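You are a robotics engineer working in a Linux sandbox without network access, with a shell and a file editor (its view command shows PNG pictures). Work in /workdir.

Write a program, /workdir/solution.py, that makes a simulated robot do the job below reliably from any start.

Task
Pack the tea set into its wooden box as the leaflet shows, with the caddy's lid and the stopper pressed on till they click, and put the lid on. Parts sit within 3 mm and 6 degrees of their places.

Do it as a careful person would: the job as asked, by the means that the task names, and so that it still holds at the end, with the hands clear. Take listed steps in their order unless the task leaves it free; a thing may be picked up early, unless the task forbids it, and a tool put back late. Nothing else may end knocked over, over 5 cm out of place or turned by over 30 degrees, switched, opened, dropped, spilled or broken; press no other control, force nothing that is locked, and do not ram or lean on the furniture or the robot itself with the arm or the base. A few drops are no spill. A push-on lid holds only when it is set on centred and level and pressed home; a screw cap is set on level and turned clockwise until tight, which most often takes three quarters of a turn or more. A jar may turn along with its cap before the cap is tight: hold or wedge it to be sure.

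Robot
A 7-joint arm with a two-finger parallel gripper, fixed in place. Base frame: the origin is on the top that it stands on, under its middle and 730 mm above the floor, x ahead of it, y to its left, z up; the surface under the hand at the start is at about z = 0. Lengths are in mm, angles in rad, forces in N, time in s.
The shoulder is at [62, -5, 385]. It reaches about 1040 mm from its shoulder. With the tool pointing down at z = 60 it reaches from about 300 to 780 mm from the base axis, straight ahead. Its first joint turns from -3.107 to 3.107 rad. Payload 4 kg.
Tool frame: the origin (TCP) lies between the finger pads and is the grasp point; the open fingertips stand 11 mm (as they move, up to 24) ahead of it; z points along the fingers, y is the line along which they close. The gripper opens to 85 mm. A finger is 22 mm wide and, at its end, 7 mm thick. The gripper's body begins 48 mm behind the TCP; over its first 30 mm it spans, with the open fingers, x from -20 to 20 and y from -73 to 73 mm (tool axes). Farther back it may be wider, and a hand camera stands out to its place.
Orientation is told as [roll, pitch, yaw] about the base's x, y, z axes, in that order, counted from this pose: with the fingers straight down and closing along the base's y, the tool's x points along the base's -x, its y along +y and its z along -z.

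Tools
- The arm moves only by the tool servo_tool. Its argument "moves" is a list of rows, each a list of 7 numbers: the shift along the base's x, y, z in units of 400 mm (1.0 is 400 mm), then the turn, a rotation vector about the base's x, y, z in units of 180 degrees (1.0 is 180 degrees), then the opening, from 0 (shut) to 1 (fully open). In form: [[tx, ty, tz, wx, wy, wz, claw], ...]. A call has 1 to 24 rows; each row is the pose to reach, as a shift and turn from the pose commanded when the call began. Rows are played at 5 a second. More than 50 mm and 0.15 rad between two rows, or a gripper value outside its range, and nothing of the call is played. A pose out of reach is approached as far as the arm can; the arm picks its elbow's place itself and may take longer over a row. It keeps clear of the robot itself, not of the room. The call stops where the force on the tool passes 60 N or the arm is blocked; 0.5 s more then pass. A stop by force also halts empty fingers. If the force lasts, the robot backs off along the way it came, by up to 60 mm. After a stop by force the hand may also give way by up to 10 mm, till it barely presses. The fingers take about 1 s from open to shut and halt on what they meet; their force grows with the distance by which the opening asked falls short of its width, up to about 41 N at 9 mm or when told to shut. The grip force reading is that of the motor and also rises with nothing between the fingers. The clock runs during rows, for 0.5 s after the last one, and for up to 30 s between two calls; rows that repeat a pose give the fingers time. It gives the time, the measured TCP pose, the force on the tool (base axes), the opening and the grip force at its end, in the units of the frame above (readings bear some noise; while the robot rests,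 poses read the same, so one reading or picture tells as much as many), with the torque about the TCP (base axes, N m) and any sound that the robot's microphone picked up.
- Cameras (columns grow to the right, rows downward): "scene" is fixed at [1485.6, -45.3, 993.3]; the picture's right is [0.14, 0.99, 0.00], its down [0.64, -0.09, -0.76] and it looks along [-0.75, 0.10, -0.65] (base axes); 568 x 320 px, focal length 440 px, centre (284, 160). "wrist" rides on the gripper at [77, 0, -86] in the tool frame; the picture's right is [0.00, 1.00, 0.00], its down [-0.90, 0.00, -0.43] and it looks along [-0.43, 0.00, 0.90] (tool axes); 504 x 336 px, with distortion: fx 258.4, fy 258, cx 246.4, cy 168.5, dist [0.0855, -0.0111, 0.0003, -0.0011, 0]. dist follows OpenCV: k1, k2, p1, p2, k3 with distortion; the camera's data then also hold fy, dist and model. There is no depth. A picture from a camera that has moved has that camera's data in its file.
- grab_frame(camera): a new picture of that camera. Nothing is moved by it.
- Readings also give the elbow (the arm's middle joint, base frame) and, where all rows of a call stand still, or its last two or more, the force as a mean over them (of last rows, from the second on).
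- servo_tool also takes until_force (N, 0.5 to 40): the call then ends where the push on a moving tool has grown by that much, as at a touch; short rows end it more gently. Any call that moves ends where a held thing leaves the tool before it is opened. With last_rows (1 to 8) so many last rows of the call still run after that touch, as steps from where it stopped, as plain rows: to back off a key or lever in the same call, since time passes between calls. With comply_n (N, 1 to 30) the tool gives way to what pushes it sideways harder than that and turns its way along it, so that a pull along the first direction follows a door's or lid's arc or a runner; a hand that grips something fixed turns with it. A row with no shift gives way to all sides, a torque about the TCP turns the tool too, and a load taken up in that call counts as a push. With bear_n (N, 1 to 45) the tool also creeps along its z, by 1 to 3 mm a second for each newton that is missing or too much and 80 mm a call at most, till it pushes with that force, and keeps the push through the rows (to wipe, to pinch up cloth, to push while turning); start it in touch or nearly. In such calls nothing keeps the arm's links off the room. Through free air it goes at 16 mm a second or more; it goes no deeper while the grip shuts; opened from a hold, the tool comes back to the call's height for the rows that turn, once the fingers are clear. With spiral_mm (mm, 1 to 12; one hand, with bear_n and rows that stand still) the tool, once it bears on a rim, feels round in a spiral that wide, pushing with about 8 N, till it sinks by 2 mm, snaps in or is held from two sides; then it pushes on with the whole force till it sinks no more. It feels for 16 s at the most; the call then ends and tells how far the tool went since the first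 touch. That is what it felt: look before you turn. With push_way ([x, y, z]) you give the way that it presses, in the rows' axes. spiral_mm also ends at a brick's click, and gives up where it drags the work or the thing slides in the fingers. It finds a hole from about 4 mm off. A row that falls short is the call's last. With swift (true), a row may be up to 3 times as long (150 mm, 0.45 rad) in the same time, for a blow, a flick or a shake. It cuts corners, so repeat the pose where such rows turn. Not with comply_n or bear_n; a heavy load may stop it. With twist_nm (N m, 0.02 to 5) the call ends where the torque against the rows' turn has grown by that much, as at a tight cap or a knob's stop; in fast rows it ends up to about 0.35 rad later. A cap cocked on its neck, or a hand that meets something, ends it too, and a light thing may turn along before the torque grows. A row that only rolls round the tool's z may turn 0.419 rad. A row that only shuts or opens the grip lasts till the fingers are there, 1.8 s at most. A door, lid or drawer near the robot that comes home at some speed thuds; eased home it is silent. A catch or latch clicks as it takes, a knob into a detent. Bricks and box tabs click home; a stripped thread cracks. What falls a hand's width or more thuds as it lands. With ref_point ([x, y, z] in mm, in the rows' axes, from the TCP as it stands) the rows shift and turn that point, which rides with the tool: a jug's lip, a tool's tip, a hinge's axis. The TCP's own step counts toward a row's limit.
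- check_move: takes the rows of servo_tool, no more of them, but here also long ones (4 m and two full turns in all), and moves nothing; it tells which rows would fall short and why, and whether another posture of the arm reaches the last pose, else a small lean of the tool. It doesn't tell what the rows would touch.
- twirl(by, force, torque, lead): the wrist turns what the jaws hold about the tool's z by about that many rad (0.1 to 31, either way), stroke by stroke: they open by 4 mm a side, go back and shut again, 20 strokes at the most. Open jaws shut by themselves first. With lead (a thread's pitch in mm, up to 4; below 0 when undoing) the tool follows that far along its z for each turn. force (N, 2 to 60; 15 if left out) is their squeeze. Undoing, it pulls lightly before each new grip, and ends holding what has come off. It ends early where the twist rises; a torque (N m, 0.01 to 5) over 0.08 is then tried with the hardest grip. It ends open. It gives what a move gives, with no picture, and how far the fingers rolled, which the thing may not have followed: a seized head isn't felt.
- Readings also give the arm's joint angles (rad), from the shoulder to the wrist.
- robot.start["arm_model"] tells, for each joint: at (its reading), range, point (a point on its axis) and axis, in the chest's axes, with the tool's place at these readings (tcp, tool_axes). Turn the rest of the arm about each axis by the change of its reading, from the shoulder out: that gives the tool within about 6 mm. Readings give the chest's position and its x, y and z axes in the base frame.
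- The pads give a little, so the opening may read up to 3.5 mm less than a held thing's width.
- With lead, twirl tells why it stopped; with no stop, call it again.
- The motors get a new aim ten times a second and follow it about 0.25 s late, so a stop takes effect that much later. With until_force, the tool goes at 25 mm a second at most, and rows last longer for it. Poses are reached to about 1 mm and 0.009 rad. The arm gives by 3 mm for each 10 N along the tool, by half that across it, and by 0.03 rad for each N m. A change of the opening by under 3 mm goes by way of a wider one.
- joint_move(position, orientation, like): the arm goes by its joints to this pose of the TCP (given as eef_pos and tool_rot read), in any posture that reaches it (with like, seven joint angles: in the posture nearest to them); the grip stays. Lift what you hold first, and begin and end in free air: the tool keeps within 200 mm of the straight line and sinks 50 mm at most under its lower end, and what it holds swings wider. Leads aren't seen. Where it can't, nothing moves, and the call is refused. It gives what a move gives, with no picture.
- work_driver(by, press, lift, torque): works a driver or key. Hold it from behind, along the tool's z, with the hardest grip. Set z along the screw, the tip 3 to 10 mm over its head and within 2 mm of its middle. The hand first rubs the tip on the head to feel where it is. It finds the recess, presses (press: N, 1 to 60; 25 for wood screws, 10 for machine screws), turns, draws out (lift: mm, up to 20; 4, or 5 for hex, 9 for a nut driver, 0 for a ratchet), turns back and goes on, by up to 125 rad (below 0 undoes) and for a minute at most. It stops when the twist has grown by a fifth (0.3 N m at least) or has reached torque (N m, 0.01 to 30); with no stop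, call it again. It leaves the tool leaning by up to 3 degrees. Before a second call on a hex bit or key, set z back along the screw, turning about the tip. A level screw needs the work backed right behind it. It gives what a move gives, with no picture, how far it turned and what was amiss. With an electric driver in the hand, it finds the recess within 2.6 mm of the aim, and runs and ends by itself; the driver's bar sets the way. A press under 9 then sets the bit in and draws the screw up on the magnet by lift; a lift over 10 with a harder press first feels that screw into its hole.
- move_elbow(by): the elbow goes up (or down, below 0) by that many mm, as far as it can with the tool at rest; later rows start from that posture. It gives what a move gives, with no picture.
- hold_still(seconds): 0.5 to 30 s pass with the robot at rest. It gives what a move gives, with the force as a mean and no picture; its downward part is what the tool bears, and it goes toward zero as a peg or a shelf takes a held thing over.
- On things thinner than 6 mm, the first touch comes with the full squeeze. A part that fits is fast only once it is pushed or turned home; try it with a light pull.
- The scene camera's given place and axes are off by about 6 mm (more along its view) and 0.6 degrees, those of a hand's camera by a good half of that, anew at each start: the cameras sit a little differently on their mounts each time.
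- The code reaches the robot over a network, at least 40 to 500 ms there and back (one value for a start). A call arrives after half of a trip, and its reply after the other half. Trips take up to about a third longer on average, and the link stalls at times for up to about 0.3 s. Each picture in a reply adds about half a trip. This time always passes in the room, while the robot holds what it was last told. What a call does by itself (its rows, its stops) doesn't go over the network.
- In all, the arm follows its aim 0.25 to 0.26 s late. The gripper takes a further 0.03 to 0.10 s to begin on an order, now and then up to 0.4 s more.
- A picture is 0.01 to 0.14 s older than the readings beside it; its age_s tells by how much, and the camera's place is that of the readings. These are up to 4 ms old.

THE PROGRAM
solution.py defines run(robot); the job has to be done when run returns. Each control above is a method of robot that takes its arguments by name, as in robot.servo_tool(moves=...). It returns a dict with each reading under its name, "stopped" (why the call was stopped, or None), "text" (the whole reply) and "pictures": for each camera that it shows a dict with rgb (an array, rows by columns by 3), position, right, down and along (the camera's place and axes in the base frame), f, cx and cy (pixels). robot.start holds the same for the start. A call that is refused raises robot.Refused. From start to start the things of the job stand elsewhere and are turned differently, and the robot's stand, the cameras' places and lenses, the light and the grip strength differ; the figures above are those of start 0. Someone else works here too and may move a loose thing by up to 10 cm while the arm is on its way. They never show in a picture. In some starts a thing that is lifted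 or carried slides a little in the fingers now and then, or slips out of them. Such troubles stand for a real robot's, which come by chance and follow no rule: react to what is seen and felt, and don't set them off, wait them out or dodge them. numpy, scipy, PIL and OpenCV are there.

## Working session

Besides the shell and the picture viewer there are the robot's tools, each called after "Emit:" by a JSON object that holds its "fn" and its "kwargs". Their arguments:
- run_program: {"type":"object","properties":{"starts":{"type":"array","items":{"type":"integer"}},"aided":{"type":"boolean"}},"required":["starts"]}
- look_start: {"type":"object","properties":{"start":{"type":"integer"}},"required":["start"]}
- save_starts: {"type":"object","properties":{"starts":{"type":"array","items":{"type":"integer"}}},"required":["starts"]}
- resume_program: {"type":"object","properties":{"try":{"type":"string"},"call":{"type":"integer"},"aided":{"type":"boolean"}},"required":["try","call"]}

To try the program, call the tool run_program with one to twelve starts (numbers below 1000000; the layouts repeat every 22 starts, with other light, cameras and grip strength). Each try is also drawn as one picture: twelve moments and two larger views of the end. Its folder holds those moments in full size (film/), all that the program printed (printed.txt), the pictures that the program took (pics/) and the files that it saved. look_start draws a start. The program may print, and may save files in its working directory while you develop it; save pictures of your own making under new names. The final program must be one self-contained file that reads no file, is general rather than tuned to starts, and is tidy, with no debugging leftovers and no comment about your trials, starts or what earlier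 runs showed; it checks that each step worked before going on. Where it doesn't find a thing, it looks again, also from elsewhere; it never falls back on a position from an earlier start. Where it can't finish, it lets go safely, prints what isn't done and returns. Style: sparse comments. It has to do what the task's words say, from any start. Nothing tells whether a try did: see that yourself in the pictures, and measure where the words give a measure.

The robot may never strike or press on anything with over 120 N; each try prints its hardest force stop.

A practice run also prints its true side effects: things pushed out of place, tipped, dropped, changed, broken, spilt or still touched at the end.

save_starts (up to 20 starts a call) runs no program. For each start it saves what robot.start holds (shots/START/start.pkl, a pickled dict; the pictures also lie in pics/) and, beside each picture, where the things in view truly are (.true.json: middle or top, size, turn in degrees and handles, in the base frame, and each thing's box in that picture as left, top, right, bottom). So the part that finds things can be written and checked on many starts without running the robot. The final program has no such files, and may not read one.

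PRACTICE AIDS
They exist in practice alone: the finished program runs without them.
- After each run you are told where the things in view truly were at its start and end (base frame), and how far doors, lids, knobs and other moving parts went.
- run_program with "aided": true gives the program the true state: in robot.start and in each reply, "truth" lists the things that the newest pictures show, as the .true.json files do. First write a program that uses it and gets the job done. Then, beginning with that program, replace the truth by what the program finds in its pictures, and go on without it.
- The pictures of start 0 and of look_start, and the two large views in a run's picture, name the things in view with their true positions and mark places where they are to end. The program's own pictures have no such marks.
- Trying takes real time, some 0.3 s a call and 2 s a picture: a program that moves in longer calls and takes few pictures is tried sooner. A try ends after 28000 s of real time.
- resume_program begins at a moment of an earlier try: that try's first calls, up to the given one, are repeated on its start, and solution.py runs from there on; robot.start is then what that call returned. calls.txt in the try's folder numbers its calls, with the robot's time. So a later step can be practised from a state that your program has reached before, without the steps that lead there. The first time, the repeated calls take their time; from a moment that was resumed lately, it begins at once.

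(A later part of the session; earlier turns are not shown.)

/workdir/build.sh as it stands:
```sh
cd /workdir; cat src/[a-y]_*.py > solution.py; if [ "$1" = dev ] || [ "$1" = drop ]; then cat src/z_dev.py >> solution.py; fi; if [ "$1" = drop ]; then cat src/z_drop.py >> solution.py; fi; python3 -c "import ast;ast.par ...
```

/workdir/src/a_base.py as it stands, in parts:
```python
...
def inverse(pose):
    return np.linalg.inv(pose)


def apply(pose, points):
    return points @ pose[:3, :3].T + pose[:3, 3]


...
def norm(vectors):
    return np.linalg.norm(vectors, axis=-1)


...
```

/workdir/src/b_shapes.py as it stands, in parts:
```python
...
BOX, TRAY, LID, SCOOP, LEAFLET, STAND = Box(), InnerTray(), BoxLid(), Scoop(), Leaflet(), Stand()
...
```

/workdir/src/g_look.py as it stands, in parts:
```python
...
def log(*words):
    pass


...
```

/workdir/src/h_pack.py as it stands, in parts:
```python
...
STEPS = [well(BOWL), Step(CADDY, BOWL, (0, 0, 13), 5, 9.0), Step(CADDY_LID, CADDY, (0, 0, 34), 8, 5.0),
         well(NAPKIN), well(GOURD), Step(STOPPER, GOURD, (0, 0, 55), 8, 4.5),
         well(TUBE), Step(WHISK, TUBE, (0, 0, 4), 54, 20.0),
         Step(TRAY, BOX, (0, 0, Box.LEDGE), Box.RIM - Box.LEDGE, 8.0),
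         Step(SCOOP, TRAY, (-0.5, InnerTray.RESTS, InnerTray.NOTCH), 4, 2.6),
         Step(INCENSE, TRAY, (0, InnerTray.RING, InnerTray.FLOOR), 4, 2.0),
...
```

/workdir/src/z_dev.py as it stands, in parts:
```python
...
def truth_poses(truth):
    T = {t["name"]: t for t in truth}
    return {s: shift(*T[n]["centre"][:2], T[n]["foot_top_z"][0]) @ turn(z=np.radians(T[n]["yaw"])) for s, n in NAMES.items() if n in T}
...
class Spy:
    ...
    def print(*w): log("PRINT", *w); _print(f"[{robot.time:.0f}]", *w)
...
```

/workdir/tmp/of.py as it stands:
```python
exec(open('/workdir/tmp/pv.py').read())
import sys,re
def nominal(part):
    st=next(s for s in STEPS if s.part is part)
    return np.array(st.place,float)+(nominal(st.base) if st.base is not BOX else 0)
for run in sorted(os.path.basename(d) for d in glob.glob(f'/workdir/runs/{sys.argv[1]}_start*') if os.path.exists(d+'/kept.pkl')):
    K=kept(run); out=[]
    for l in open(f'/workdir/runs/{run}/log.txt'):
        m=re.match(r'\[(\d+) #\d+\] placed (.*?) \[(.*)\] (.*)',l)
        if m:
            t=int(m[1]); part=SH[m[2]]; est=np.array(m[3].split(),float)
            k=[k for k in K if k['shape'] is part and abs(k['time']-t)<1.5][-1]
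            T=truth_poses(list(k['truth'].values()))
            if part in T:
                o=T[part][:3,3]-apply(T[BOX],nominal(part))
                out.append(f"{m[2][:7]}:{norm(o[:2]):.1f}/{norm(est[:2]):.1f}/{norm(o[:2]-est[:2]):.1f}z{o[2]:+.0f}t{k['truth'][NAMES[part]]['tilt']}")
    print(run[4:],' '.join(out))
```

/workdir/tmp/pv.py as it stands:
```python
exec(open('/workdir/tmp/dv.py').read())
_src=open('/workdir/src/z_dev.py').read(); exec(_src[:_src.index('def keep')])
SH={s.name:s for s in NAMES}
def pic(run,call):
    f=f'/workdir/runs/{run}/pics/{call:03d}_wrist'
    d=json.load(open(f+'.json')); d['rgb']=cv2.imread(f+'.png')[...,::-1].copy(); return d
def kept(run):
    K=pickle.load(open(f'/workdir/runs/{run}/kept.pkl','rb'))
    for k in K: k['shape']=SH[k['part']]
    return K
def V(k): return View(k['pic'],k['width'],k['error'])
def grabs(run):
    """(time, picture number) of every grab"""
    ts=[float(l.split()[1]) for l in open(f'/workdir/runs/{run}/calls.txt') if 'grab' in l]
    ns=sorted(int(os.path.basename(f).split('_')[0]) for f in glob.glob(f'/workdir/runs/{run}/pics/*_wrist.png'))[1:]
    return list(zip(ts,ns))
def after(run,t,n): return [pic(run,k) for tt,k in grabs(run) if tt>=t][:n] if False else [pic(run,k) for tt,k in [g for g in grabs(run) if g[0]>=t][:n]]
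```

```bash
cd /workdir; awk '$2>=216 && $2<=232' runs/026_start67/calls.txt; awk -F'[][ ]' '$2>=869 && $2<=960' runs/027_start71/log.txt | grep -E "touch|watch|truth|gripped|seen" | cut -c1-150; awk -F'[][ ]' '$2>=1167 && $2<=1190' runs/027_start68/log.txt | grep -E "touch|watch|truth|gripped|seen|box" | cut -c1-150; sh build.sh dev; echo 'STEPS[:] = STEPS[:2]' >> solution.py
```

```text
126 217.0 s servo_tool
127 217.3 s grab_frame
128 219.7 s servo_tool
129 221.3 s servo_tool
130 223.1 s servo_tool
131 224.7 s servo_tool
132 225.5 s check_move
133 229.8 s servo_tool
[869 #526]       truth-est [0.89 0.19 0.4 ] tilt 0 0.0
[874 #530]   seen [ 0.06 -0.26  0.  ] 0.97
[877 #532]   seen [0.11 0.25 0.  ] 0.82
[881 #535]   gripped 30.9 31.0 [-0.   -0.06  0.  ]
[883 #537]   watch [ 0.03  0.   -0.08] 0.02 0.88 0.85 30.9
[883 #537]       truth-est [ 0.85  0.56 -0.21] tilt 0 0.0
[896 #543]   watch [-1.74 -0.05  3.19] 0.51 0.88 0.85 30.9
[896 #543]       truth-est [ 0.84  0.66 -6.16] tilt 0 0.2
[903 #546]   watch [-1.6  -0.01  2.89] 0.44 0.88 0.85 30.9
[903 #546]       truth-est [ 0.11  0.18 -6.76] tilt 0 0.2
[911 #553]   touch [0. 0.] [ 0.2  -0.34  6.22  0.03 -0.26 -0.07] False
[912 #555]   watch [-1.69 -0.03  3.02] 0.44 0.89 0.85 30.9
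[912 #555]       truth-est [ 0.09  0.32 -6.75] tilt 0 0.2
[918 #559]   touch [1.4 0. ] [ 1.74  0.26  6.35 -0.05 -0.18  0.05] False
[927 #568]   touch [-1.4  0. ] [-0.26  0.06 12.45 -0.06  0.05 -0.24] False
[937 #577]   touch [0.7 1.2] [ 0.44  1.46  6.45 -0.1  -0.3   0.31] False
[959 #588]       truth-est [0.48 0.32 0.4 ] tilt 0 0.0
[1167 #706]       truth-est [-0.34  0.88 -2.5 ] tilt 4 0.6
[1171 #710]   seen [-1.14  0.82  0.  ] 0.81
[1174 #712]   seen [-1.32  0.41  0.  ] 0.72
[1179 #716]   gripped 8.0 29.6 [-1.29  0.52  0.25]
[1181 #718]   watch [ 0.    0.15 -0.14] 0.17 0.84 0.78 8.0
[1181 #718]       truth-est [ 0.14 -0.36 -1.39] tilt 4 0.6
[1185 #721]   watch [1.84 0.15 1.15] 2.17 0.97 0.78 8.0
[1185 #721]       truth-est [ 0.96  0.7  -2.02] tilt 4 0.5
```

Emit:
{"fn": "resume_program", "kwargs": {"try": "026_start67", "call": 131, "aided": true}}

```text
start 67: the program ran to its end; ended at 528 s after 164 calls; force stops 0; side effects: none; picture: runs/028_start67/film.png
truly, at the start (base frame, mm): wooden tea set box middle [392.0, 115.0, 67.0], turned 130.0 degrees; black lacquer caddy middle [613.0, -44.0, 25.0], turned 135.0 degrees; blue and white napkin tube middle [758.0, 161.0, 26.0], turned -131.0 degrees; pale inner tray middle [295.0, 454.0, 17.0], turned 132.0 degrees; green sweets gourd middle [485.0, 361.0, 32.0], turned 39.0 degrees; brown whisk tube middle [631.0, 86.0, 33.0], turned 110.0 degrees; travel tea bowl middle [831.0, -102.0, 33.0], turned -141.0 degrees; small bamboo whisk middle [692.0, -67.0, 47.0], turned 65.0 degrees; bamboo tea scoop middle [574.0, -126.0, 17.0], turned 135.0 degrees; wooden box lid middle [156.0, 328.0, 21.0], turned 132.0 degrees; yellow incense case middle [574.0, 183.0, 9.0], turned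 124.0 degrees; black caddy lid middle [563.0, 5.0, 14.0], turned 135.0 degrees; straw stopper middle [701.0, 132.0, 13.0], turned 141.0 degrees; red utensil tray middle [666.0, -34.0, 7.0], turned 135.0 degrees
truly, at the end (base frame, mm): wooden tea set box middle [392.0, 115.0, 67.0], turned 130.0 degrees; black lacquer caddy middle [423.0, 74.0, 42.0], turned 45.0 degrees; blue and white napkin tube middle [758.0, 161.0, 26.0], turned -131.0 degrees; pale inner tray middle [295.0, 454.0, 17.0], turned 132.0 degrees; green sweets gourd middle [485.0, 361.0, 32.0], turned 39.0 degrees; brown whisk tube middle [631.0, 86.0, 33.0], turned 110.0 degrees; travel tea bowl middle [424.0, 74.0, 39.0], turned 22.0 degrees; small bamboo whisk middle [692.0, -67.0, 47.0], turned 65.0 degrees; bamboo tea scoop middle [574.0, -126.0, 17.0], turned 135.0 degrees; wooden box lid middle [156.0, 328.0, 21.0], turned 132.0 degrees; yellow incense case middle [574.0, 183.0, 9.0], turned 124.0 degrees; black caddy lid middle [563.0, 5.0, 14.0], turned 135.0 degrees; straw stopper middle [700.0, 132.0, 14.0], turned 141.0 degrees; tea set leaflet middle [380.0, -245.0, 133.0], turned 143.0 degrees; red utensil tray middle [666.0, -34.0, 7.0], turned 135.0 degrees
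[528] The tea set is packed and the lid is on.
```

```bash
cd /workdir; sh build.sh dev; tail -3 solution.py
```

```text
        traceback.print_exc(file=sys.stdout)
    log("cpu", time.process_time(), "lowest elbow", robot.q3)
    pickle.dump(KEPT, open("kept.pkl", "wb"))
```

Emit:
{"fn": "run_program", "kwargs": {"starts": [88,89,91,92,94,95,97,98,101,102,103,105], "aided": true}}

```text
start 88: the program ran to its end; ended at 916 s after 636 calls; force stops 0; side effects: none; picture: runs/029_start88/film.png
truly, at the start (base frame, mm): wooden tea set box middle [388.0, 100.0, 67.0], turned -60.0 degrees; black lacquer caddy middle [578.0, -80.0, 25.0], turned 135.0 degrees; blue and white napkin tube middle [607.0, 173.0, 26.0], turned -136.0 degrees; pale inner tray middle [275.0, 420.0, 17.0], turned 130.0 degrees; green sweets gourd middle [696.0, -45.0, 36.0], turned -116.0 degrees; brown whisk tube middle [734.0, -238.0, 29.0], turned -55.0 degrees; travel tea bowl middle [656.0, -136.0, 35.0], turned 135.0 degrees; small bamboo whisk middle [767.0, -9.0, 47.0], turned -46.0 degrees; bamboo tea scoop middle [539.0, -161.0, 17.0], turned 135.0 degrees; wooden box lid middle [131.0, 298.0, 21.0], turned 130.0 degrees; yellow incense case middle [501.0, 291.0, 9.0], turned -38.0 degrees; black caddy lid middle [682.0, 62.0, 14.0], turned 75.0 degrees; straw stopper middle [772.0, 76.0, 13.0], turned 152.0 degrees; red lid tray middle [198.0, 355.0, 7.0], turned 130.0 degrees
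truly, at the end (base frame, mm): wooden tea set box middle [388.0, 100.0, 67.0], turned -60.0 degrees; wooden box lid middle [388.0, 99.0, 145.0], turned -60.0 degrees; red utensil tray middle [631.0, -69.0, 7.0], turned 135.0 degrees
[916] The tea set is packed and the lid is on.

start 89: the program ran to its end; ended at 1138 s after 718 calls; force stops 0; side effects: none; picture: runs/029_start89/film.png
truly, at the start (base frame, mm): wooden tea set box middle [392.0, 115.0, 67.0], turned 130.0 degrees; black lacquer caddy middle [613.0, -45.0, 25.0], turned 135.0 degrees; blue and white napkin tube middle [758.0, 161.0, 26.0], turned -131.0 degrees; pale inner tray middle [295.0, 454.0, 17.0], turned 132.0 degrees; green sweets gourd middle [485.0, 360.0, 32.0], turned 39.0 degrees; brown whisk tube middle [631.0, 86.0, 33.0], turned 110.0 degrees; travel tea bowl middle [831.0, -103.0, 33.0], turned -141.0 degrees; small bamboo whisk middle [692.0, -67.0, 47.0], turned 65.0 degrees; bamboo tea scoop middle [574.0, -126.0, 17.0], turned 135.0 degrees; wooden box lid middle [156.0, 328.0, 21.0], turned 132.0 degrees; yellow incense case middle [574.0, 183.0, 9.0], turned 124.0 degrees; black caddy lid middle [563.0, 5.0, 14.0], turned 135.0 degrees; straw stopper middle [701.0, 131.0, 13.0], turned 141.0 degrees; red lid tray middle [222.0, 387.0, 7.0], turned 132.0 degrees
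truly, at the end (base frame, mm): wooden tea set box middle [392.0, 115.0, 67.0], turned 130.0 degrees; wooden box lid middle [392.0, 115.0, 145.0], turned 129.0 degrees; red utensil tray middle [666.0, -34.0, 7.0], turned 135.0 degrees
[1062] Trying again: a move was cut short (stopped in row 10: the held thing left the tool; the commanded pose is now the measured one).
[1138] The tea set is packed and the lid is on.

start 91: the program ran to its end; ended at 1226 s after 751 calls; force stops 0; side effects: none; picture: runs/029_start91/film.png
truly, at the start (base frame, mm): wooden tea set box middle [298.0, 160.0, 67.0], turned 139.0 degrees; black lacquer caddy middle [589.0, 78.0, 25.0], turned 21.0 degrees; blue and white napkin tube middle [740.0, 91.0, 26.0], turned 75.0 degrees; pale inner tray middle [188.0, 515.0, 17.0], turned 131.0 degrees; green sweets gourd middle [498.0, 209.0, 32.0], turned -41.0 degrees; brown whisk tube middle [726.0, 2.0, 33.0], turned -161.0 degrees; travel tea bowl middle [592.0, -82.0, 35.0], turned 136.0 degrees; small bamboo whisk middle [522.0, 30.0, 47.0], turned 108.0 degrees; bamboo tea scoop middle [476.0, -108.0, 17.0], turned 136.0 degrees; wooden box lid middle [47.0, 390.0, 21.0], turned 131.0 degrees; yellow incense case middle [452.0, 280.0, 9.0], turned -106.0 degrees; black caddy lid middle [441.0, 4.0, 14.0], turned -63.0 degrees; straw stopper middle [383.0, -43.0, 13.0], turned 41.0 degrees; red lid tray middle [113.0, 449.0, 7.0], turned 131.0 degrees
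truly, at the end (base frame, mm): wooden tea set box middle [298.0, 160.0, 67.0], turned 139.0 degrees; wooden box lid middle [298.0, 160.0, 145.0], turned 139.0 degrees; red utensil tray middle [566.0, -15.0, 7.0], turned 136.0 degrees
[776] Trying again: the whisk tube slid in the fingers.
[1225] The tea set is packed and the lid is on.

start 92: the program ran to its end; ended at 1070 s after 770 calls; force stops 0; side effects: none; picture: runs/029_start92/film.png
truly, at the start (base frame, mm): wooden tea set box middle [421.0, 68.0, 67.0], turned 125.0 degrees; black lacquer caddy middle [592.0, 140.0, 21.0], turned 130.0 degrees; blue and white napkin tube middle [919.0, -149.0, 26.0], turned -59.0 degrees; pale inner tray middle [349.0, 422.0, 17.0], turned 134.0 degrees; green sweets gourd middle [777.0, 32.0, 36.0], turned -147.0 degrees; brown whisk tube middle [667.0, 201.0, 29.0], turned 115.0 degrees; travel tea bowl middle [726.0, -136.0, 35.0], turned 135.0 degrees; small bamboo whisk middle [686.0, 68.0, 47.0], turned 130.0 degrees; bamboo tea scoop middle [610.0, -161.0, 17.0], turned 135.0 degrees; wooden box lid middle [215.0, 290.0, 21.0], turned 134.0 degrees; yellow incense case middle [661.0, 9.0, 13.0], turned -175.0 degrees; black caddy lid middle [570.0, 235.0, 10.0], turned 79.0 degrees; straw stopper middle [911.0, -13.0, 13.0], turned 43.0 degrees; red lid tray middle [277.0, 352.0, 7.0], turned 134.0 degrees
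truly, at the end (base frame, mm): wooden tea set box middle [421.0, 68.0, 67.0], turned 125.0 degrees; wooden box lid middle [421.0, 67.0, 145.0], turned 125.0 degrees; red utensil tray middle [701.0, -69.0, 7.0], turned 135.0 degrees; tea set leaflet middle [389.0, -267.0, 133.0], turned 134.0 degrees
[1070] The tea set is packed and the lid is on.

start 94: the program ran to its end; ended at 1097 s after 707 calls; force stops 0; side effects: none; picture: runs/029_start94/film.png
truly, at the start (base frame, mm): wooden tea set box middle [435.0, 264.0, 67.0], turned -119.0 degrees; black lacquer caddy middle [583.0, 104.0, 25.0], turned -178.0 degrees; blue and white napkin tube middle [761.0, 136.0, 26.0], turned 111.0 degrees; pale inner tray middle [238.0, 514.0, 17.0], turned 135.0 degrees; green sweets gourd middle [792.0, -45.0, 32.0], turned -143.0 degrees; brown whisk tube middle [695.0, -156.0, 29.0], turned 75.0 degrees; travel tea bowl middle [620.0, -30.0, 35.0], turned 135.0 degrees; small bamboo whisk middle [655.0, 62.0, 47.0], turned 135.0 degrees; bamboo tea scoop middle [504.0, -55.0, 17.0], turned 135.0 degrees; wooden box lid middle [105.0, 381.0, 21.0], turned 135.0 degrees; yellow incense case middle [706.0, 105.0, 13.0], turned -75.0 degrees; black caddy lid middle [200.0, 139.0, 10.0], turned 168.0 degrees; straw stopper middle [511.0, 45.0, 17.0], turned 77.0 degrees; tea set leaflet middle [336.0, -205.0, 133.0], turned 134.0 degrees; red utensil tray middle [595.0, 37.0, 7.0], turned 135.0 degrees
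truly, at the end (base frame, mm): wooden tea set box middle [435.0, 264.0, 67.0], turned -119.0 degrees; wooden box lid middle [435.0, 264.0, 145.0], turned -119.0 degrees; red utensil tray middle [595.0, 37.0, 7.0], turned 135.0 degrees
[416] Trying again: the gourd is no longer where it was.
[1097] The tea set is packed and the lid is on.

start 95: the program ran to its end; ended at 965 s after 672 calls; force stops 0; side effects: none; picture: runs/029_start95/film.png
truly, at the start (base frame, mm): wooden tea set box middle [401.0, 119.0, 67.0], turned 134.0 degrees; black lacquer caddy middle [833.0, -145.0, 21.0], turned -114.0 degrees; blue and white napkin tube middle [596.0, 197.0, 26.0], turned 71.0 degrees; pale inner tray middle [296.0, 463.0, 17.0], turned 131.0 degrees; green sweets gourd middle [769.0, 52.0, 36.0], turned 5.0 degrees; brown whisk tube middle [646.0, 92.0, 33.0], turned -156.0 degrees; travel tea bowl middle [691.0, -101.0, 35.0], turned 135.0 degrees; small bamboo whisk middle [486.0, 373.0, 43.0], turned 94.0 degrees; bamboo tea scoop middle [575.0, -126.0, 17.0], turned 135.0 degrees; wooden box lid middle [155.0, 339.0, 21.0], turned 131.0 degrees; yellow incense case middle [543.0, 163.0, 9.0], turned 158.0 degrees; black caddy lid middle [564.0, 5.0, 14.0], turned 135.0 degrees; straw stopper middle [510.0, 273.0, 13.0], turned -45.0 degrees; tea set leaflet middle [400.0, -278.0, 133.0], turned 133.0 degrees; red utensil tray middle [666.0, -34.0, 7.0], turned 135.0 degrees
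truly, at the end (base frame, mm): wooden tea set box middle [401.0, 119.0, 67.0], turned 134.0 degrees; wooden box lid middle [400.0, 120.0, 145.0], turned 134.0 degrees; red utensil tray middle [666.0, -34.0, 7.0], turned 135.0 degrees
[716] Trying again: a move was cut short (stopped in row 9: the held thing left the tool; the commanded pose is now the measured one).
[965] The tea set is packed and the lid is on.

start 97: the program ran to its end; ended at 1099 s after 749 calls; force stops 0; side effects: none; picture: runs/029_start97/film.png
truly, at the start (base frame, mm): wooden tea set box middle [403.0, 106.0, 67.0], turned 132.0 degrees; black lacquer caddy middle [870.0, -64.0, 21.0], turned 124.0 degrees; blue and white napkin tube middle [752.0, 81.0, 30.0], turned 103.0 degrees; pale inner tray middle [311.0, 456.0, 17.0], turned 132.0 degrees; green sweets gourd middle [554.0, 183.0, 32.0], turned -99.0 degrees; brown whisk tube middle [794.0, -212.0, 29.0], turned 110.0 degrees; travel tea bowl middle [677.0, -88.0, 35.0], turned 46.0 degrees; small bamboo whisk middle [646.0, 219.0, 43.0], turned 157.0 degrees; bamboo tea scoop middle [575.0, -126.0, 17.0], turned 135.0 degrees; wooden box lid middle [172.0, 331.0, 21.0], turned 132.0 degrees; yellow incense case middle [638.0, 44.0, 13.0], turned 135.0 degrees; black caddy lid middle [561.0, 288.0, 10.0], turned 55.0 degrees; straw stopper middle [519.0, 349.0, 13.0], turned 46.0 degrees; tea set leaflet middle [396.0, -233.0, 133.0], turned 137.0 degrees; red utensil tray middle [666.0, -34.0, 7.0], turned 135.0 degrees
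truly, at the end (base frame, mm): wooden tea set box middle [403.0, 106.0, 67.0], turned 132.0 degrees; wooden box lid middle [404.0, 106.0, 145.0], turned 132.0 degrees; red utensil tray middle [666.0, -34.0, 7.0], turned 135.0 degrees; tea set leaflet middle [396.0, -233.0, 133.0], turned 137.0 degrees
truly, parts that move: red gift box inner wall turns from 90 (shut) to 0 (open) degrees: 0 at the start, 0 to 0 on the way, 0 at the end
[577] Trying again: a move was cut short (stopped in row 9: the held thing left the tool; the commanded pose is now the measured one).
[715] Trying again: the whisk tube slid in the fingers.
[1099] The tea set is packed and the lid is on.

start 98: the program ran to its end; ended at 1150 s after 678 calls; force stops 0; side effects: none; picture: runs/029_start98/film.png
truly, at the start (base frame, mm): wooden tea set box middle [247.0, -143.0, 67.0], turned 84.0 degrees; black lacquer caddy middle [303.0, -397.0, 25.0], turned 23.0 degrees; blue and white napkin tube middle [520.0, -249.0, 26.0], turned -14.0 degrees; pale inner tray middle [432.0, 145.0, 17.0], turned 90.0 degrees; green sweets gourd middle [456.0, -632.0, 32.0], turned -98.0 degrees; brown whisk tube middle [456.0, -548.0, 33.0], turned 165.0 degrees; travel tea bowl middle [317.0, -510.0, 35.0], turned 90.0 degrees; small bamboo whisk middle [155.0, -324.0, 43.0], turned -134.0 degrees; bamboo tea scoop middle [217.0, -445.0, 17.0], turned 90.0 degrees; wooden box lid middle [244.0, 145.0, 21.0], turned 90.0 degrees; yellow incense case middle [452.0, -184.0, 9.0], turned -162.0 degrees; black caddy lid middle [297.0, -658.0, 10.0], turned 38.0 degrees; straw stopper middle [382.0, -37.0, 13.0], turned -39.0 degrees; red lid tray middle [332.0, 145.0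, 7.0], turned 90.0 degrees
truly, at the end (base frame, mm): wooden tea set box middle [247.0, -143.0, 67.0], turned 84.0 degrees; wooden box lid middle [247.0, -143.0, 145.0], turned 84.0 degrees; tea set leaflet middle [-9.0, -377.0, 133.0], turned 90.0 degrees
[1150] The tea set is packed and the lid is on.

start 101: the program ran to its end; ended at 1455 s after 972 calls; force stops 0; side effects: none; picture: runs/029_start101/film.png
truly, at the start (base frame, mm): wooden tea set box middle [403.0, 51.0, 67.0], turned 136.0 degrees; black lacquer caddy middle [648.0, 188.0, 21.0], turned 39.0 degrees; blue and white napkin tube middle [568.0, 68.0, 26.0], turned 80.0 degrees; pale inner tray middle [334.0, 434.0, 17.0], turned 132.0 degrees; green sweets gourd middle [543.0, 176.0, 32.0], turned 55.0 degrees; brown whisk tube middle [916.0, -11.0, 29.0], turned -76.0 degrees; travel tea bowl middle [711.0, -125.0, 35.0], turned -26.0 degrees; small bamboo whisk middle [687.0, -247.0, 47.0], turned 52.0 degrees; bamboo tea scoop middle [610.0, -161.0, 17.0], turned 135.0 degrees; wooden box lid middle [195.0, 307.0, 21.0], turned 132.0 degrees; yellow incense case middle [444.0, 271.0, 9.0], turned -8.0 degrees; black caddy lid middle [588.0, -48.0, 14.0], turned 57.0 degrees; straw stopper middle [865.0, -208.0, 13.0], turned 71.0 degrees; red lid tray middle [260.0, 367.0, 7.0], turned 132.0 degrees
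truly, at the end (base frame, mm): wooden tea set box middle [403.0, 51.0, 67.0], turned 136.0 degrees; wooden box lid middle [404.0, 50.0, 145.0], turned 136.0 degrees; red utensil tray middle [701.0, -69.0, 7.0], turned 135.0 degrees; tea set leaflet middle [418.0, -298.0, 133.0], turned 140.0 degrees
[405] Trying again: the arm finds no way there.
[471] Trying again: the arm finds no way there.
[539] Trying again: the arm finds no way there.
[608] Trying again: the arm finds no way there.
[677] Trying again: the arm finds no way there.
[746] Trying again: the arm finds no way there.
[1007] Trying again: the whisk tube slid in the fingers.
[1455] The tea set is packed and the lid is on.

start 102: the program ran to its end; ended at 1120 s after 718 calls; force stops 0; side effects: none; picture: runs/029_start102/film.png
truly, at the start (base frame, mm): wooden tea set box middle [402.0, 217.0, 67.0], turned -136.0 degrees; black lacquer caddy middle [277.0, 69.0, 21.0], turned -129.0 degrees; blue and white napkin tube middle [782.0, -85.0, 26.0], turned 36.0 degrees; pale inner tray middle [276.0, 492.0, 17.0], turned 133.0 degrees; green sweets gourd middle [459.0, 401.0, 32.0], turned 24.0 degrees; brown whisk tube middle [715.0, 109.0, 33.0], turned 76.0 degrees; travel tea bowl middle [661.0, -78.0, 35.0], turned 137.0 degrees; small bamboo whisk middle [716.0, -7.0, 47.0], turned 166.0 degrees; bamboo tea scoop middle [545.0, -107.0, 17.0], turned 137.0 degrees; wooden box lid middle [137.0, 365.0, 21.0], turned 133.0 degrees; yellow incense case middle [612.0, 43.0, 13.0], turned 163.0 degrees; black caddy lid middle [509.0, 14.0, 14.0], turned 104.0 degrees; straw stopper middle [609.0, 229.0, 13.0], turned -121.0 degrees; red lid tray middle [202.0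, 425.0, 7.0], turned 133.0 degrees
truly, at the end (base frame, mm): wooden tea set box middle [402.0, 217.0, 67.0], turned -136.0 degrees; wooden box lid middle [402.0, 217.0, 145.0], turned -136.0 degrees; red lid tray middle [202.0, 425.0, 7.0], turned 133.0 degrees
[1120] The tea set is packed and the lid is on.

start 103: the program ran to its end; ended at 1032 s after 702 calls; force stops 0; side effects: none; picture: runs/029_start103/film.png
truly, at the start (base frame, mm): wooden tea set box middle [433.0, 79.0, 67.0], turned 135.0 degrees; black lacquer caddy middle [637.0, 225.0, 21.0], turned -174.0 degrees; blue and white napkin tube middle [616.0, -256.0, 26.0], turned 166.0 degrees; pale inner tray middle [337.0, 419.0, 17.0], turned 137.0 degrees; green sweets gourd middle [570.0, 138.0, 32.0], turned -147.0 degrees; brown whisk tube middle [876.0, -40.0, 33.0], turned 13.0 degrees; travel tea bowl middle [822.0, -218.0, 31.0], turned 154.0 degrees; small bamboo whisk middle [627.0, -113.0, 47.0], turned 137.0 degrees; bamboo tea scoop middle [610.0, -161.0, 17.0], turned 135.0 degrees; wooden box lid middle [210.0, 281.0, 21.0], turned 137.0 degrees; yellow incense case middle [530.0, 204.0, 9.0], turned -13.0 degrees; black caddy lid middle [574.0, -48.0, 14.0], turned 60.0 degrees; straw stopper middle [648.0, 130.0, 13.0], turned 171.0 degrees; red lid tray middle [269.0, 346.0, 7.0], turned 137.0 degrees; red utensil tray middle [702.0, -69.0, 7.0], turned 135.0 degrees
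truly, at the end (base frame, mm): wooden tea set box middle [433.0, 79.0, 67.0], turned 135.0 degrees; wooden box lid middle [433.0, 80.0, 145.0], turned 135.0 degrees; red utensil tray middle [702.0, -69.0, 7.0], turned 135.0 degrees
truly, parts that move: red gift box inner wall turns from 90 (shut) to 0 (open) degrees: 0 at the start, 0 to 0 on the way, 0 at the end
[1032] The tea set is packed and the lid is on.

start 105: the program ran to its end; ended at 875 s after 626 calls; force stops 0; side effects: none; picture: runs/029_start105/film.png
truly, at the start (base frame, mm): wooden tea set box middle [420.0, 63.0, 67.0], turned 130.0 degrees; black lacquer caddy middle [648.0, -80.0, 25.0], turned 135.0 degrees; blue and white napkin tube middle [774.0, 123.0, 26.0], turned -2.0 degrees; pale inner tray middle [322.0, 453.0, 17.0], turned 138.0 degrees; green sweets gourd middle [676.0, 140.0, 32.0], turned 35.0 degrees; brown whisk tube middle [808.0, -264.0, 29.0], turned 119.0 degrees; travel tea bowl middle [907.0, -115.0, 31.0], turned -49.0 degrees; small bamboo whisk middle [590.0, 166.0, 43.0], turned -129.0 degrees; bamboo tea scoop middle [610.0, -161.0, 17.0], turned 135.0 degrees; wooden box lid middle [197.0, 314.0, 21.0], turned 138.0 degrees; yellow incense case middle [769.0, -2.0, 13.0], turned -21.0 degrees; black caddy lid middle [599.0, -30.0, 14.0], turned 135.0 degrees; straw stopper middle [701.0, -52.0, 17.0], turned 111.0 degrees; red lid tray middle [256.0, 379.0, 7.0], turned 138.0 degrees
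truly, at the end (base frame, mm): wooden tea set box middle [420.0, 63.0, 67.0], turned 130.0 degrees; wooden box lid middle [421.0, 63.0, 145.0], turned 130.0 degrees; tea set leaflet middle [379.0, -242.0, 133.0], turned 130.0 degrees; red utensil tray middle [701.0, -69.0, 7.0], turned 135.0 degrees
[875] The tea set is packed and the lid is on.
```

```bash
cd /workdir; export OMP_NUM_THREADS=1; cp old/final_025.py solution.py; awk -F'[][ ]' '$2>=350 && $2<=480' runs/029_start101/log.txt | cut -c1-220; echo ...; awk -F'[][ ]' '$2>=746 && $2<=830' runs/029_start101/log.txt | grep -E "grip|route|joints|placed" | cut -c1-220
```

```text
[353 #244]   touch [0. 0.] [ 0.36 -0.3   0.17 -0.06 -0.09  0.1 ] False
[356 #246] route 0.0 29 [ 0.77  0.77  0.38  2.2   0.25  0.45 -2.33] [ 0.12  0.3   0.    2.45  0.    0.18 -0.  ]
[363 #250] route 0.0 24 [-0.19  0.34 -0.39  2.45  0.67  0.23 -0.7 ] [0.23 0.38 0.   2.28 0.   0.48 1.45]
[370 #254]   track box [-0.43 -0.16 -0.    0.05] 0.89
[370 #254]   track napkin tube [-0.08 -0.48  0.   -0.  ] 0.53
[370 #254]       truth-est [-0.17 -0.16  0.09] tilt 0 0.1
[370 #254]   loosened napkin tube [358.19  34.18   7.91] 0.53 [352.39  32.45  11.23] 9.05 0.69
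[370 #254] placed napkin tube [-0.08 -0.48  0.   -0.   -0.   -0.  ] False
[370 #254] route 0.0 24 [-0.01  0.4  -0.3   2.28  0.25  0.49  1.18] [ 0.35  0.59  0.    2.19 -0.   -0.09  0.  ]
[374 #257] route 0.0 15 [ 0.32  0.59 -0.04  2.18 -0.35 -0.08  0.36] [0.35 0.8  0.   1.49 0.   0.86 0.  ]
[377 #260]   track gourd [-0.08 -0.11  0.   -0.  ] 0.88
[377 #260]       truth-est [ 0.   -0.68  0.4 ] tilt 0 0.0
[377 #260]   loosened gourd [543.   176.69   0.  ] 0.87 [543.05 176.88   0.95] 0.19 0.89
[377 #260]     near box 7 1.0 [0. 0.]
[377 #260]     near incense case 54 1.0 [-0.43 -0.08]
[377 #260] grip gourd 6.23 7 [-10. 176.  30.]
[381 #261] route 0.0 19 [ 0.48  0.8   0.23  1.5  -0.2   0.87  0.16] [ 0.57  0.7   0.    2.08 -1.44 -0.35  0.76]
[388 #265]   seen [0.09 0.11 0.  ] 0.93
[391 #267]   seen [0.19 0.11 0.  ] 0.87
[395 #270]   gripped 31.5 27.3 [-0.04 -0.24  0.  ]
[396 #272]   watch [ 0.01 -0.01 -0.07] 0.03 0.9 0.9 31.5
[396 #272]       truth-est [-0.   -1.05 -0.4 ] tilt 0 0.1
[396 #272] route 1.41 44 [ 0.55  0.88 -0.02  2.08 -1.04 -0.42  0.33] [ 0.15  0.59  0.    1.87 -0.12  1.19  2.99]
[396 #272] by joints [ 0.55  0.88 -0.02  2.08 -1.04 -0.42  0.33]
[405 #274]       REFUSED joint_move it found no way there; nothing moved
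[405 #275]       REFUSED joint_move it found no way there; nothing moved
[405 #276]       REFUSED joint_move it found no way there; nothing moved
[405 #276] PRINT Trying again: the arm finds no way there.
[405 #276] route 0.09 15 [ 0.42  0.44 -0.2   1.99 -2.16 -0.53  1.56] [ 0.57  0.86  0.    2.08 -1.06 -0.4   0.35]
[416 #282] route 0.47 58 [ 0.59  0.79  0.03  2.09 -1.16 -0.36  0.46] [ 0.6   0.36  0.    1.93  0.45  1.1  -2.28]
[433 #289] route 0.0 27 [ 1.07  0.4   0.65  1.95  0.22  1.01 -2.  ] [0.15 0.37 0.   1.82 0.   0.95 0.  ]
[437 #292]   track box [-0.06  0.39 -0.   -0.04] 0.99
[437 #292]   track box [ 0.  0. -0. -0.] 0.99
[437 #292] route 0.0 18 [ 0.21  0.37  0.09  1.82 -0.04  0.95  0.04] [ 0.35  0.59  0.    2.19 -0.   -0.09  0.  ]
[440 #295] route 0.0 16 [ 0.35  0.59  0.    2.19 -0.04 -0.08  0.03] [0.35 0.8  0.   1.49 0.   0.86 0.  ]
[443 #298]   track gourd [ 0.25  0.53  0.   -0.  ] 0.88
[443 #298]       truth-est [-0.2  -0.97  0.4 ] tilt 0 0.0
[443 #298]   loosened gourd [543.21 176.98   0.  ] 0.87 [543.3  177.09   1.03] 0.09 0.89
[443 #298]     near box 5 1.0 [0. 0.]
[443 #298]     near incense case 57 1.0 [0.06 0.14]
[443 #298] placed gourd [ 218.93  100.74   -7.98    0.03    0.1  -135.97] False
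[443 #298] grip gourd 6.23 7 [-10.   175.96  30.01]
[447 #299] route 0.0 19 [ 0.37  0.8   0.04  1.49 -0.03  0.86  0.02] [ 0.57  0.7   0.    2.08 -1.44 -0.35  0.76]
[454 #303]   seen [-0.47  0.13  0.  ] 0.94
[456 #305]   seen [-0.14  0.24  0.  ] 0.87
[460 #308]   gripped 31.6 28.1 [-0.01 -0.06  0.  ]
[462 #310]   watch [-0.07 -0.02  0.11] 0.02 0.86 0.86 31.6
[462 #310]       truth-est [-0.54 -0.2   0.2 ] tilt 0 0.0
[462 #310] route 1.38 44 [ 0.55  0.87 -0.02  2.08 -1.05 -0.41  0.35] [ 0.15  0.59  0.    1.88 -0.12  1.19  3.  ]
[462 #310] by joints [ 0.55  0.87 -0.02  2.08 -1.05 -0.41  0.35]
[471 #312]       REFUSED joint_move it found no way there; nothing moved
[471 #313]       REFUSED joint_move it found no way there; nothing moved
[471 #314]       REFUSED joint_move it found no way there; nothing moved
[471 #314] PRINT Trying again: the arm finds no way there.
[471 #314] route 0.1 15 [ 0.41  0.44 -0.21  1.99 -2.15 -0.54  1.56] [ 0.57  0.86  0.    2.08 -1.08 -0.4   0.37]
...
[746 #474] route 0.1 15 [ 0.44  0.44 -0.18  1.98 -2.18 -0.53  1.58] [ 0.57  0.86  0.    2.08 -1.09 -0.39  0.38]
[758 #482] route 0.47 58 [ 0.62  0.8   0.07  2.08 -1.17 -0.33  0.45] [ 0.6   0.36  0.    1.93  0.45  1.1  -2.28]
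[776 #489] route 0.0 27 [ 1.01  0.39  0.56  1.94  0.26  1.03 -2.04] [0.15 0.37 0.   1.82 0.   0.95 0.  ]
[780 #492] route 0.0 18 [ 0.16  0.37  0.03  1.82 -0.01  0.95  0.02] [ 0.35  0.59  0.    2.18 -0.   -0.08  0.  ]
[784 #495] route 0.0 15 [ 0.36  0.6   0.    2.18  0.02 -0.09 -0.03] [0.35 0.8  0.   1.49 0.   0.86 0.  ]
[786 #498] placed gourd [ 219.76  101.59   -7.96    0.05    0.14 -135.95] False
[786 #498] grip gourd 6.23 7 [  0.   175.94  30.01]
[791 #499] route 0.0 18 [ 0.34  0.8  -0.01  1.49  0.01  0.85 -0.01] [ 0.51  0.69  0.    2.13 -1.03 -0.29  0.57]
[802 #509]   gripped 31.8 27.4 [ 0.   -0.67  0.  ]
[804 #511] route 0.0 43 [ 0.74  0.88  0.33  2.13 -0.09 -0.29 -0.49] [ 0.15  0.59  0.    1.88 -0.12  1.19  3.  ]
```

```bash
cd /workdir; export OMP_NUM_THREADS=1; python3 tmp/of.py 029 | sed 's/z+0t0//g'; grep -c HEARD.*snap runs/029*/log.txt | tr '\n' ' '; grep -H "pop" runs/029*/log.txt
```

```text
start101 bowl:0.8/1.2/0.7 caddy:1.6/1.9/0.7 caddy l:1.6/1.9/0.6 napkin :0.7/0.5/0.9 gourd:241.7/241.0/0.7z-8t0 gourd:240.8/240.5/0.4z-8t0 gourd:242.6/241.5/1.1z-8t0 gourd:242.1/241.7/0.5z-8t0 gourd:242.6/241.9/1.1z-8t0 gourd:243.0/242.1/0.9z-8t0 gourd:0.6/0.2/0.8 stopper:1.4/1.7/0.4 whisk t:559.1/558.9/0.4z-8t0 whisk t:1.7/1.2/0.6 whisk:1.2/1.2/0.1 inner t:1.0/0.6/0.5 scoop:0.7/1.3/1.6 incense:2.1/1.1/1.1 box lid:1.4/1.0/1.0
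start102 bowl:1.4/0.6/0.8 caddy:1.5/1.6/0.9 caddy l:0.5/1.1/1.2 napkin :1.3/1.1/0.5 gourd:1.1/0.5/1.2 stopper:0.3/1.0/0.8 whisk t:0.4/0.8/0.8 whisk:0.6/0.2/0.5 inner t:1.0/0.4/0.7 scoop:1.0/0.6/1.7 incense:0.1/0.6/0.6 box lid:0.0/0.9/0.9
start103 bowl:0.9/1.3/0.4 caddy:0.1/0.5/0.5 caddy l:1.4/1.3/0.2 napkin :0.3/0.4/0.1 gourd:1.3/1.3/0.1 stopper:1.9/1.3/0.6 whisk t:0.6/0.6/0.7 whisk:1.3/1.1/0.4 inner t:0.0/0.6/0.6 scoop:0.5/0.9/1.1 incense:0.8/0.4/0.9 box lid:1.0/0.6/0.9
start105 bowl:1.2/1.0/0.4 caddy:1.2/1.0/0.3 caddy l:0.2/0.8/0.9 napkin :0.3/0.2/0.2 gourd:0.4/0.5/0.9 stopper:0.4/0.6/0.7 whisk t:1.5/1.1/0.5 whisk:0.6/0.4/0.4 inner t:1.0/0.4/0.6 scoop:1.5/0.7/0.8 incense:0.9/1.3/0.6 box lid:1.0/0.5/0.6
start88 bowl:0.5/0.4/0.4 caddy:2.6/1.7/1.0 caddy l:1.3/0.9/0.8 napkin :0.9/0.6/0.8 gourd:0.9/0.3/0.9 stopper:1.1/1.6/0.5 whisk t:1.1/0.9/0.7 whisk:0.1/0.3/0.3 inner t:1.4/0.7/0.7 scoop:2.0/0.1/2.0 incense:0.5/0.9/1.0 box lid:1.0/1.3/0.3
start89 bowl:1.2/0.6/0.7 caddy:1.2/1.3/0.5 caddy l:0.8/0.3/0.6 napkin :0.8/0.5/0.7 gourd:0.7/0.8/0.1 stopper:0.8/0.4/0.5 whisk t:0.5/0.7/0.4 whisk:1.2/1.1/0.5 inner t:1.4/0.8/0.9 scoop:0.8/0.6/0.9 incense:1.3/1.6/0.9 box lid:304.3/304.2/0.2z-124t0 box lid:0.0/0.7/0.7
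start91 bowl:1.6/1.1/0.6 caddy:1.6/1.5/0.1 caddy l:0.7/0.2/0.9 napkin :1.6/1.2/1.2 gourd:1.2/1.1/1.2 stopper:0.8/1.3/0.8 whisk t:516.6/515.8/1.3z-4t0 whisk t:1.1/0.5/0.9 whisk:2.7/2.4/0.6 inner t:1.0/0.5/0.5 scoop:0.6/1.4/1.0 incense:2.5/2.2/0.4 box lid:0.0/1.1/1.1
start92 bowl:0.3/0.4/0.8 caddy:2.1/1.6/0.8 caddy l:0.3/0.5/0.3 napkin :0.9/1.1/0.2 gourd:1.0/0.9/0.1 stopper:1.9/1.3/0.6 whisk t:0.8/0.7/0.6 whisk:1.8/1.4/0.4 inner t:1.0/0.5/0.6 scoop:1.4/1.6/0.2 incense:1.7/1.2/0.8 box lid:1.0/0.7/0.5
start94 bowl:0.9/1.2/0.3 caddy:1.4/0.9/0.7 caddy l:1.6/2.1/0.9 napkin :1.0/1.2/0.7 gourd:424.4/423.9/0.9z-8t0 gourd:1.4/1.2/1.0 stopper:1.8/1.8/1.0 whisk t:0.3/0.1/0.4 whisk:1.3/0.7/0.9 inner t:2.0/1.2/0.9 scoop:1.5/2.0/0.6 incense:1.3/1.0/0.7 box lid:0.0/1.3/1.3
start95 bowl:0.5/0.8/0.6 caddy:2.4/2.0/0.9 caddy l:1.5/1.5/0.4 napkin :1.8/1.6/0.3 gourd:0.3/0.2/0.1 stopper:1.3/0.4/1.0 whisk t:1.7/0.7/1.4 whisk:1.1/0.7/1.0 inner t:360.7/359.9/0.9z-96t0 inner t:0.0/0.6/0.6 scoop:0.2/0.6/0.5 incense:0.9/1.3/1.2 box lid:1.4/1.1/0.5
start97 bowl:1.6/1.2/0.5 caddy:1.1/1.1/0.1 caddy l:1.3/0.8/0.6 napkin :1.5/1.2/0.6 gourd:0.9/0.7/1.0 stopper:0.9/0.8/0.7 whisk t:523.6/550.3/27.6z-12t74 whisk t:416.2/416.0/0.7z-4t0 whisk t:1.6/0.9/0.7 whisk:0.6/0.6/0.3 inner t:1.0/0.8/0.3 scoop:0.8/1.0/1.5 incense:2.2/1.7/0.5 box lid:1.0/1.3/1.3
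start98 bowl:0.4/0.6/0.2 caddy:0.4/0.9/0.6 caddy l:0.4/0.1/0.5 napkin :0.7/0.7/0.2 gourd:1.0/1.2/0.4 stopper:1.0/1.1/0.7 whisk t:1.5/0.8/0.7 whisk:2.4/2.0/0.5 inner t:0.0/0.6/0.6 scoop:2.6/0.7/2.1 incense:1.5/1.0/0.7 box lid:0.0/0.5/0.5
runs/029_start101/log.txt:2 runs/029_start102/log.txt:2 runs/029_start103/log.txt:2 runs/029_start105/log.txt:2 runs/029_start88/log.txt:2 runs/029_start89/log.txt:2 runs/029_start91/log.txt:2 runs/029_start92/log.txt:2 runs/029_start94/log.txt:2 runs/029_start95/log.txt:2 runs/029_start97/log.txt:2 runs/029_start98/log.txt:2 
```

```bash
cd /workdir; export OMP_NUM_THREADS=1; cat > tmp/of2.py <<'E'
exec(open('/workdir/tmp/pv.py').read())
import sys,re,collections
def nominal(part):
    st=next(s for s in STEPS if s.part is part)
    return np.array(st.place,float)+(nominal(st.base) if st.base is not BOX else 0)
R=collections.defaultdict(list)
for run in sorted(os.path.basename(d) for r in sys.argv[1:] for d in glob.glob(f'/workdir/runs/{r}_start*') if os.path.exists(d+'/kept.pkl')):
    K=kept(run); last={}
    for l in open(f'/workdir/runs/{run}/log.txt'):
        m=re.match(r'\[(\d+) #\d+\] placed (.*?) \[(.*)\] (.*)',l)
        if m: last[m[2]]=(int(m[1]),np.array(m[3].split(),float))
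    for name,(t,est) in last.items():
        part=SH[name]; k=[k for k in K if k['shape'] is part and abs(k['time']-t)<1.5][-1]
        T=truth_poses(list(k['truth'].values()))
        if part in T:
            o=apply(inverse(T[BOX]),T[part][:3,3])-nominal(part)
            if norm(o)<6: R[name].append([*o[:2],*(T[BOX][:2,:2].T@est[:2])])
    del K
for n,v in R.items():
    v=np.array(v); print(f'{n:14s}',len(v),'true mean',v[:,:2].mean(0),'sd',v[:,:2].std(0),'max',norm(v[:,:2]).max().round(1),' est mean',v[:,2:].mean(0),'sd',v[:,2:].std(0),'max',norm(v[:,2:]).max().round(1))
print(np.array(R['scoop']).round(1).T)
E
python3 tmp/of2.py 022 024 029; for s in 91 97 101; do grep -B12 "tube slid" runs/029_start$s/log.txt | grep -E "watch|truth|PRINT|gripped" | cut -c1-140; done
```

```text
bowl           36 true mean [-0.34  0.05] sd [0.73 0.68] max 2.0  est mean [-0.24  0.13] sd [0.55 0.71] max 1.4
caddy          36 true mean [-0.08  0.13] sd [0.95 0.9 ] max 2.9  est mean [-0.17  0.23] sd [0.81 0.78] max 2.4
caddy lid      36 true mean [ 0.2  -0.08] sd [0.86 0.89] max 2.7  est mean [0.37 0.09] sd [0.74 0.71] max 2.1
napkin tube    36 true mean [0.03 0.1 ] sd [0.82 0.7 ] max 2.2  est mean [0.28 0.56] sd [0.63 1.46] max 8.3
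gourd          35 true mean [-0.11 -0.02] sd [0.62 0.82] max 2.7  est mean [-0.05 -0.13] sd [0.52 0.64] max 1.5
stopper        34 true mean [0.3  0.27] sd [0.82 0.92] max 2.1  est mean [0.21 0.04] sd [0.61 0.74] max 1.8
whisk tube     34 true mean [0.41 0.17] sd [0.82 0.72] max 2.5  est mean [ 0.03 -0.07] sd [0.66 0.54] max 1.6
whisk          34 true mean [0.44 0.3 ] sd [0.93 0.79] max 2.9  est mean [0.22 0.09] sd [0.83 0.69] max 2.4
inner tray     34 true mean [ 0.1  -0.36] sd [0.67 0.59] max 2.0  est mean [-0.06 -0.27] sd [0.44 0.4 ] max 1.3
scoop          34 true mean [ 0.41 -0.08] sd [0.89 0.83] max 3.1  est mean [-0.01  0.12] sd [0.74 1.1 ] max 2.4
incense case   33 true mean [ 0.09 -0.5 ] sd [0.93 0.72] max 2.5  est mean [-0.1  -0.72] sd [0.78 0.61] max 2.2
box lid        33 true mean [ 0.03 -0.11] sd [0.68 0.64] max 1.4  est mean [0.2  0.08] sd [0.72 0.5 ] max 1.3
[[ 0.6  0.6  0.1  0.2  1.9 -0.3 -1.7  1.5  1.   0.2  0.6  1.4  0.8  0.3  0.5  1.3 -0.4 -0.7  0.4 -0.3 -2.4  0.8  0.4  0.5  0.5  1.4  1.9  0.8 -0.4  0.   0.7 -0.2  0.7  1.3]
 [ 1.1 -0.8  0.  -0.2  0.9 -0.5 -1.2 -1.  -0.5 -0.2  0.2 -0.4 -0.4  0.3  0.9 -0.5 -0.9 -0.6 -0.5  0.9 -1.9 -0.4 -0.5  0.9  0.2  0.4  0.4 -0.4 -0.4  1.4 -1.3  0.2 -0.5  2.3]
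 [-0.  -0.2  0.  -0.4  1.8 -0.5 -1.4  0.8  1.3 -0.1 -0.3  0.2 -0.2  0.1  0.   0.3 -1.5 -0.5  0.7  0.1 -2.3  0.6  0.6 -0.2 -0.3  0.7 -0.   0.3 -0.3 -0.   0.6 -0.6  0.2 -0. ]
 [ 0.8 -0.1  1.4  0.5  1.6 -0.8 -1.8  0.8 -1.8  0.9 -0.1 -1.9 -0.2 -0.5  1.8  0.4 -1.8  0.7  0.8  2.  -0.  -0.2  1.1 -0.6  0.9 -0.1 -0.1  0.5 -1.4  1.6 -1.9 -0.1  1.   0.7]]
[756 #444]   gripped 41.1 27.2 [-0.    0.05  0.  ]
[758 #446]   watch [ 0.17 -0.08 -0.16] 0.09 0.83 0.84 41.1
[758 #446]       truth-est [ 0.71 -0.63  0.41] tilt 0 0.0
[769 #452]   watch [-0.22 -0.35  0.56] 0.39 0.48 0.84 40.4
[769 #452]       truth-est [ 1.32 -1.06 -1.27] tilt 3 0.2
[776 #455]   watch [-1.53  0.84  1.5 ] 0.88 0.46 0.84 40.4
[776 #455]       truth-est [ 1.51 -1.4  -0.97] tilt 3 0.1
[776 #455] PRINT Trying again: the whisk tube slid in the fingers.
[698 #455]   gripped 40.6 35.3 [-0.03 -0.15  0.  ]
[700 #457]   watch [ 0.03  0.06 -0.02] 0.06 0.96 0.92 40.6
[700 #457]       truth-est [0.22 0.16 0.  ] tilt 0 0.0
[708 #461]   watch [ 0.16  0.15 -0.18] 0.15 0.84 0.92 40.6
[708 #461]       truth-est [ 0.82  0.46 -0.01] tilt 0 0.2
[715 #464]   watch [-3.25  0.29  0.42] 2.3 0.68 0.92 40.4
[715 #464]       truth-est [ 0.52 -0.82 -0.41] tilt 2 0.2
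[715 #464] PRINT Trying again: the whisk tube slid in the fingers.
[986 #613]       truth-est [-0.53 -0.45  0.1 ] tilt 0 0.0
[997 #623]   gripped 40.5 27.5 [0.   0.32 0.  ]
[998 #625]   watch [-0.11  0.01  0.11] 0.02 0.97 0.96 40.5
[998 #625]       truth-est [-0.26 -0.61  0.3 ] tilt 0 0.0
[1007 #629]   watch [-1.46  0.96  0.51] 1.27 0.46 0.96 40.5
[1007 #629]       truth-est [-0.85 -2.49 -1.91] tilt 4 0.3
[1007 #629] PRINT Trying again: the whisk tube slid in the fingers.
```

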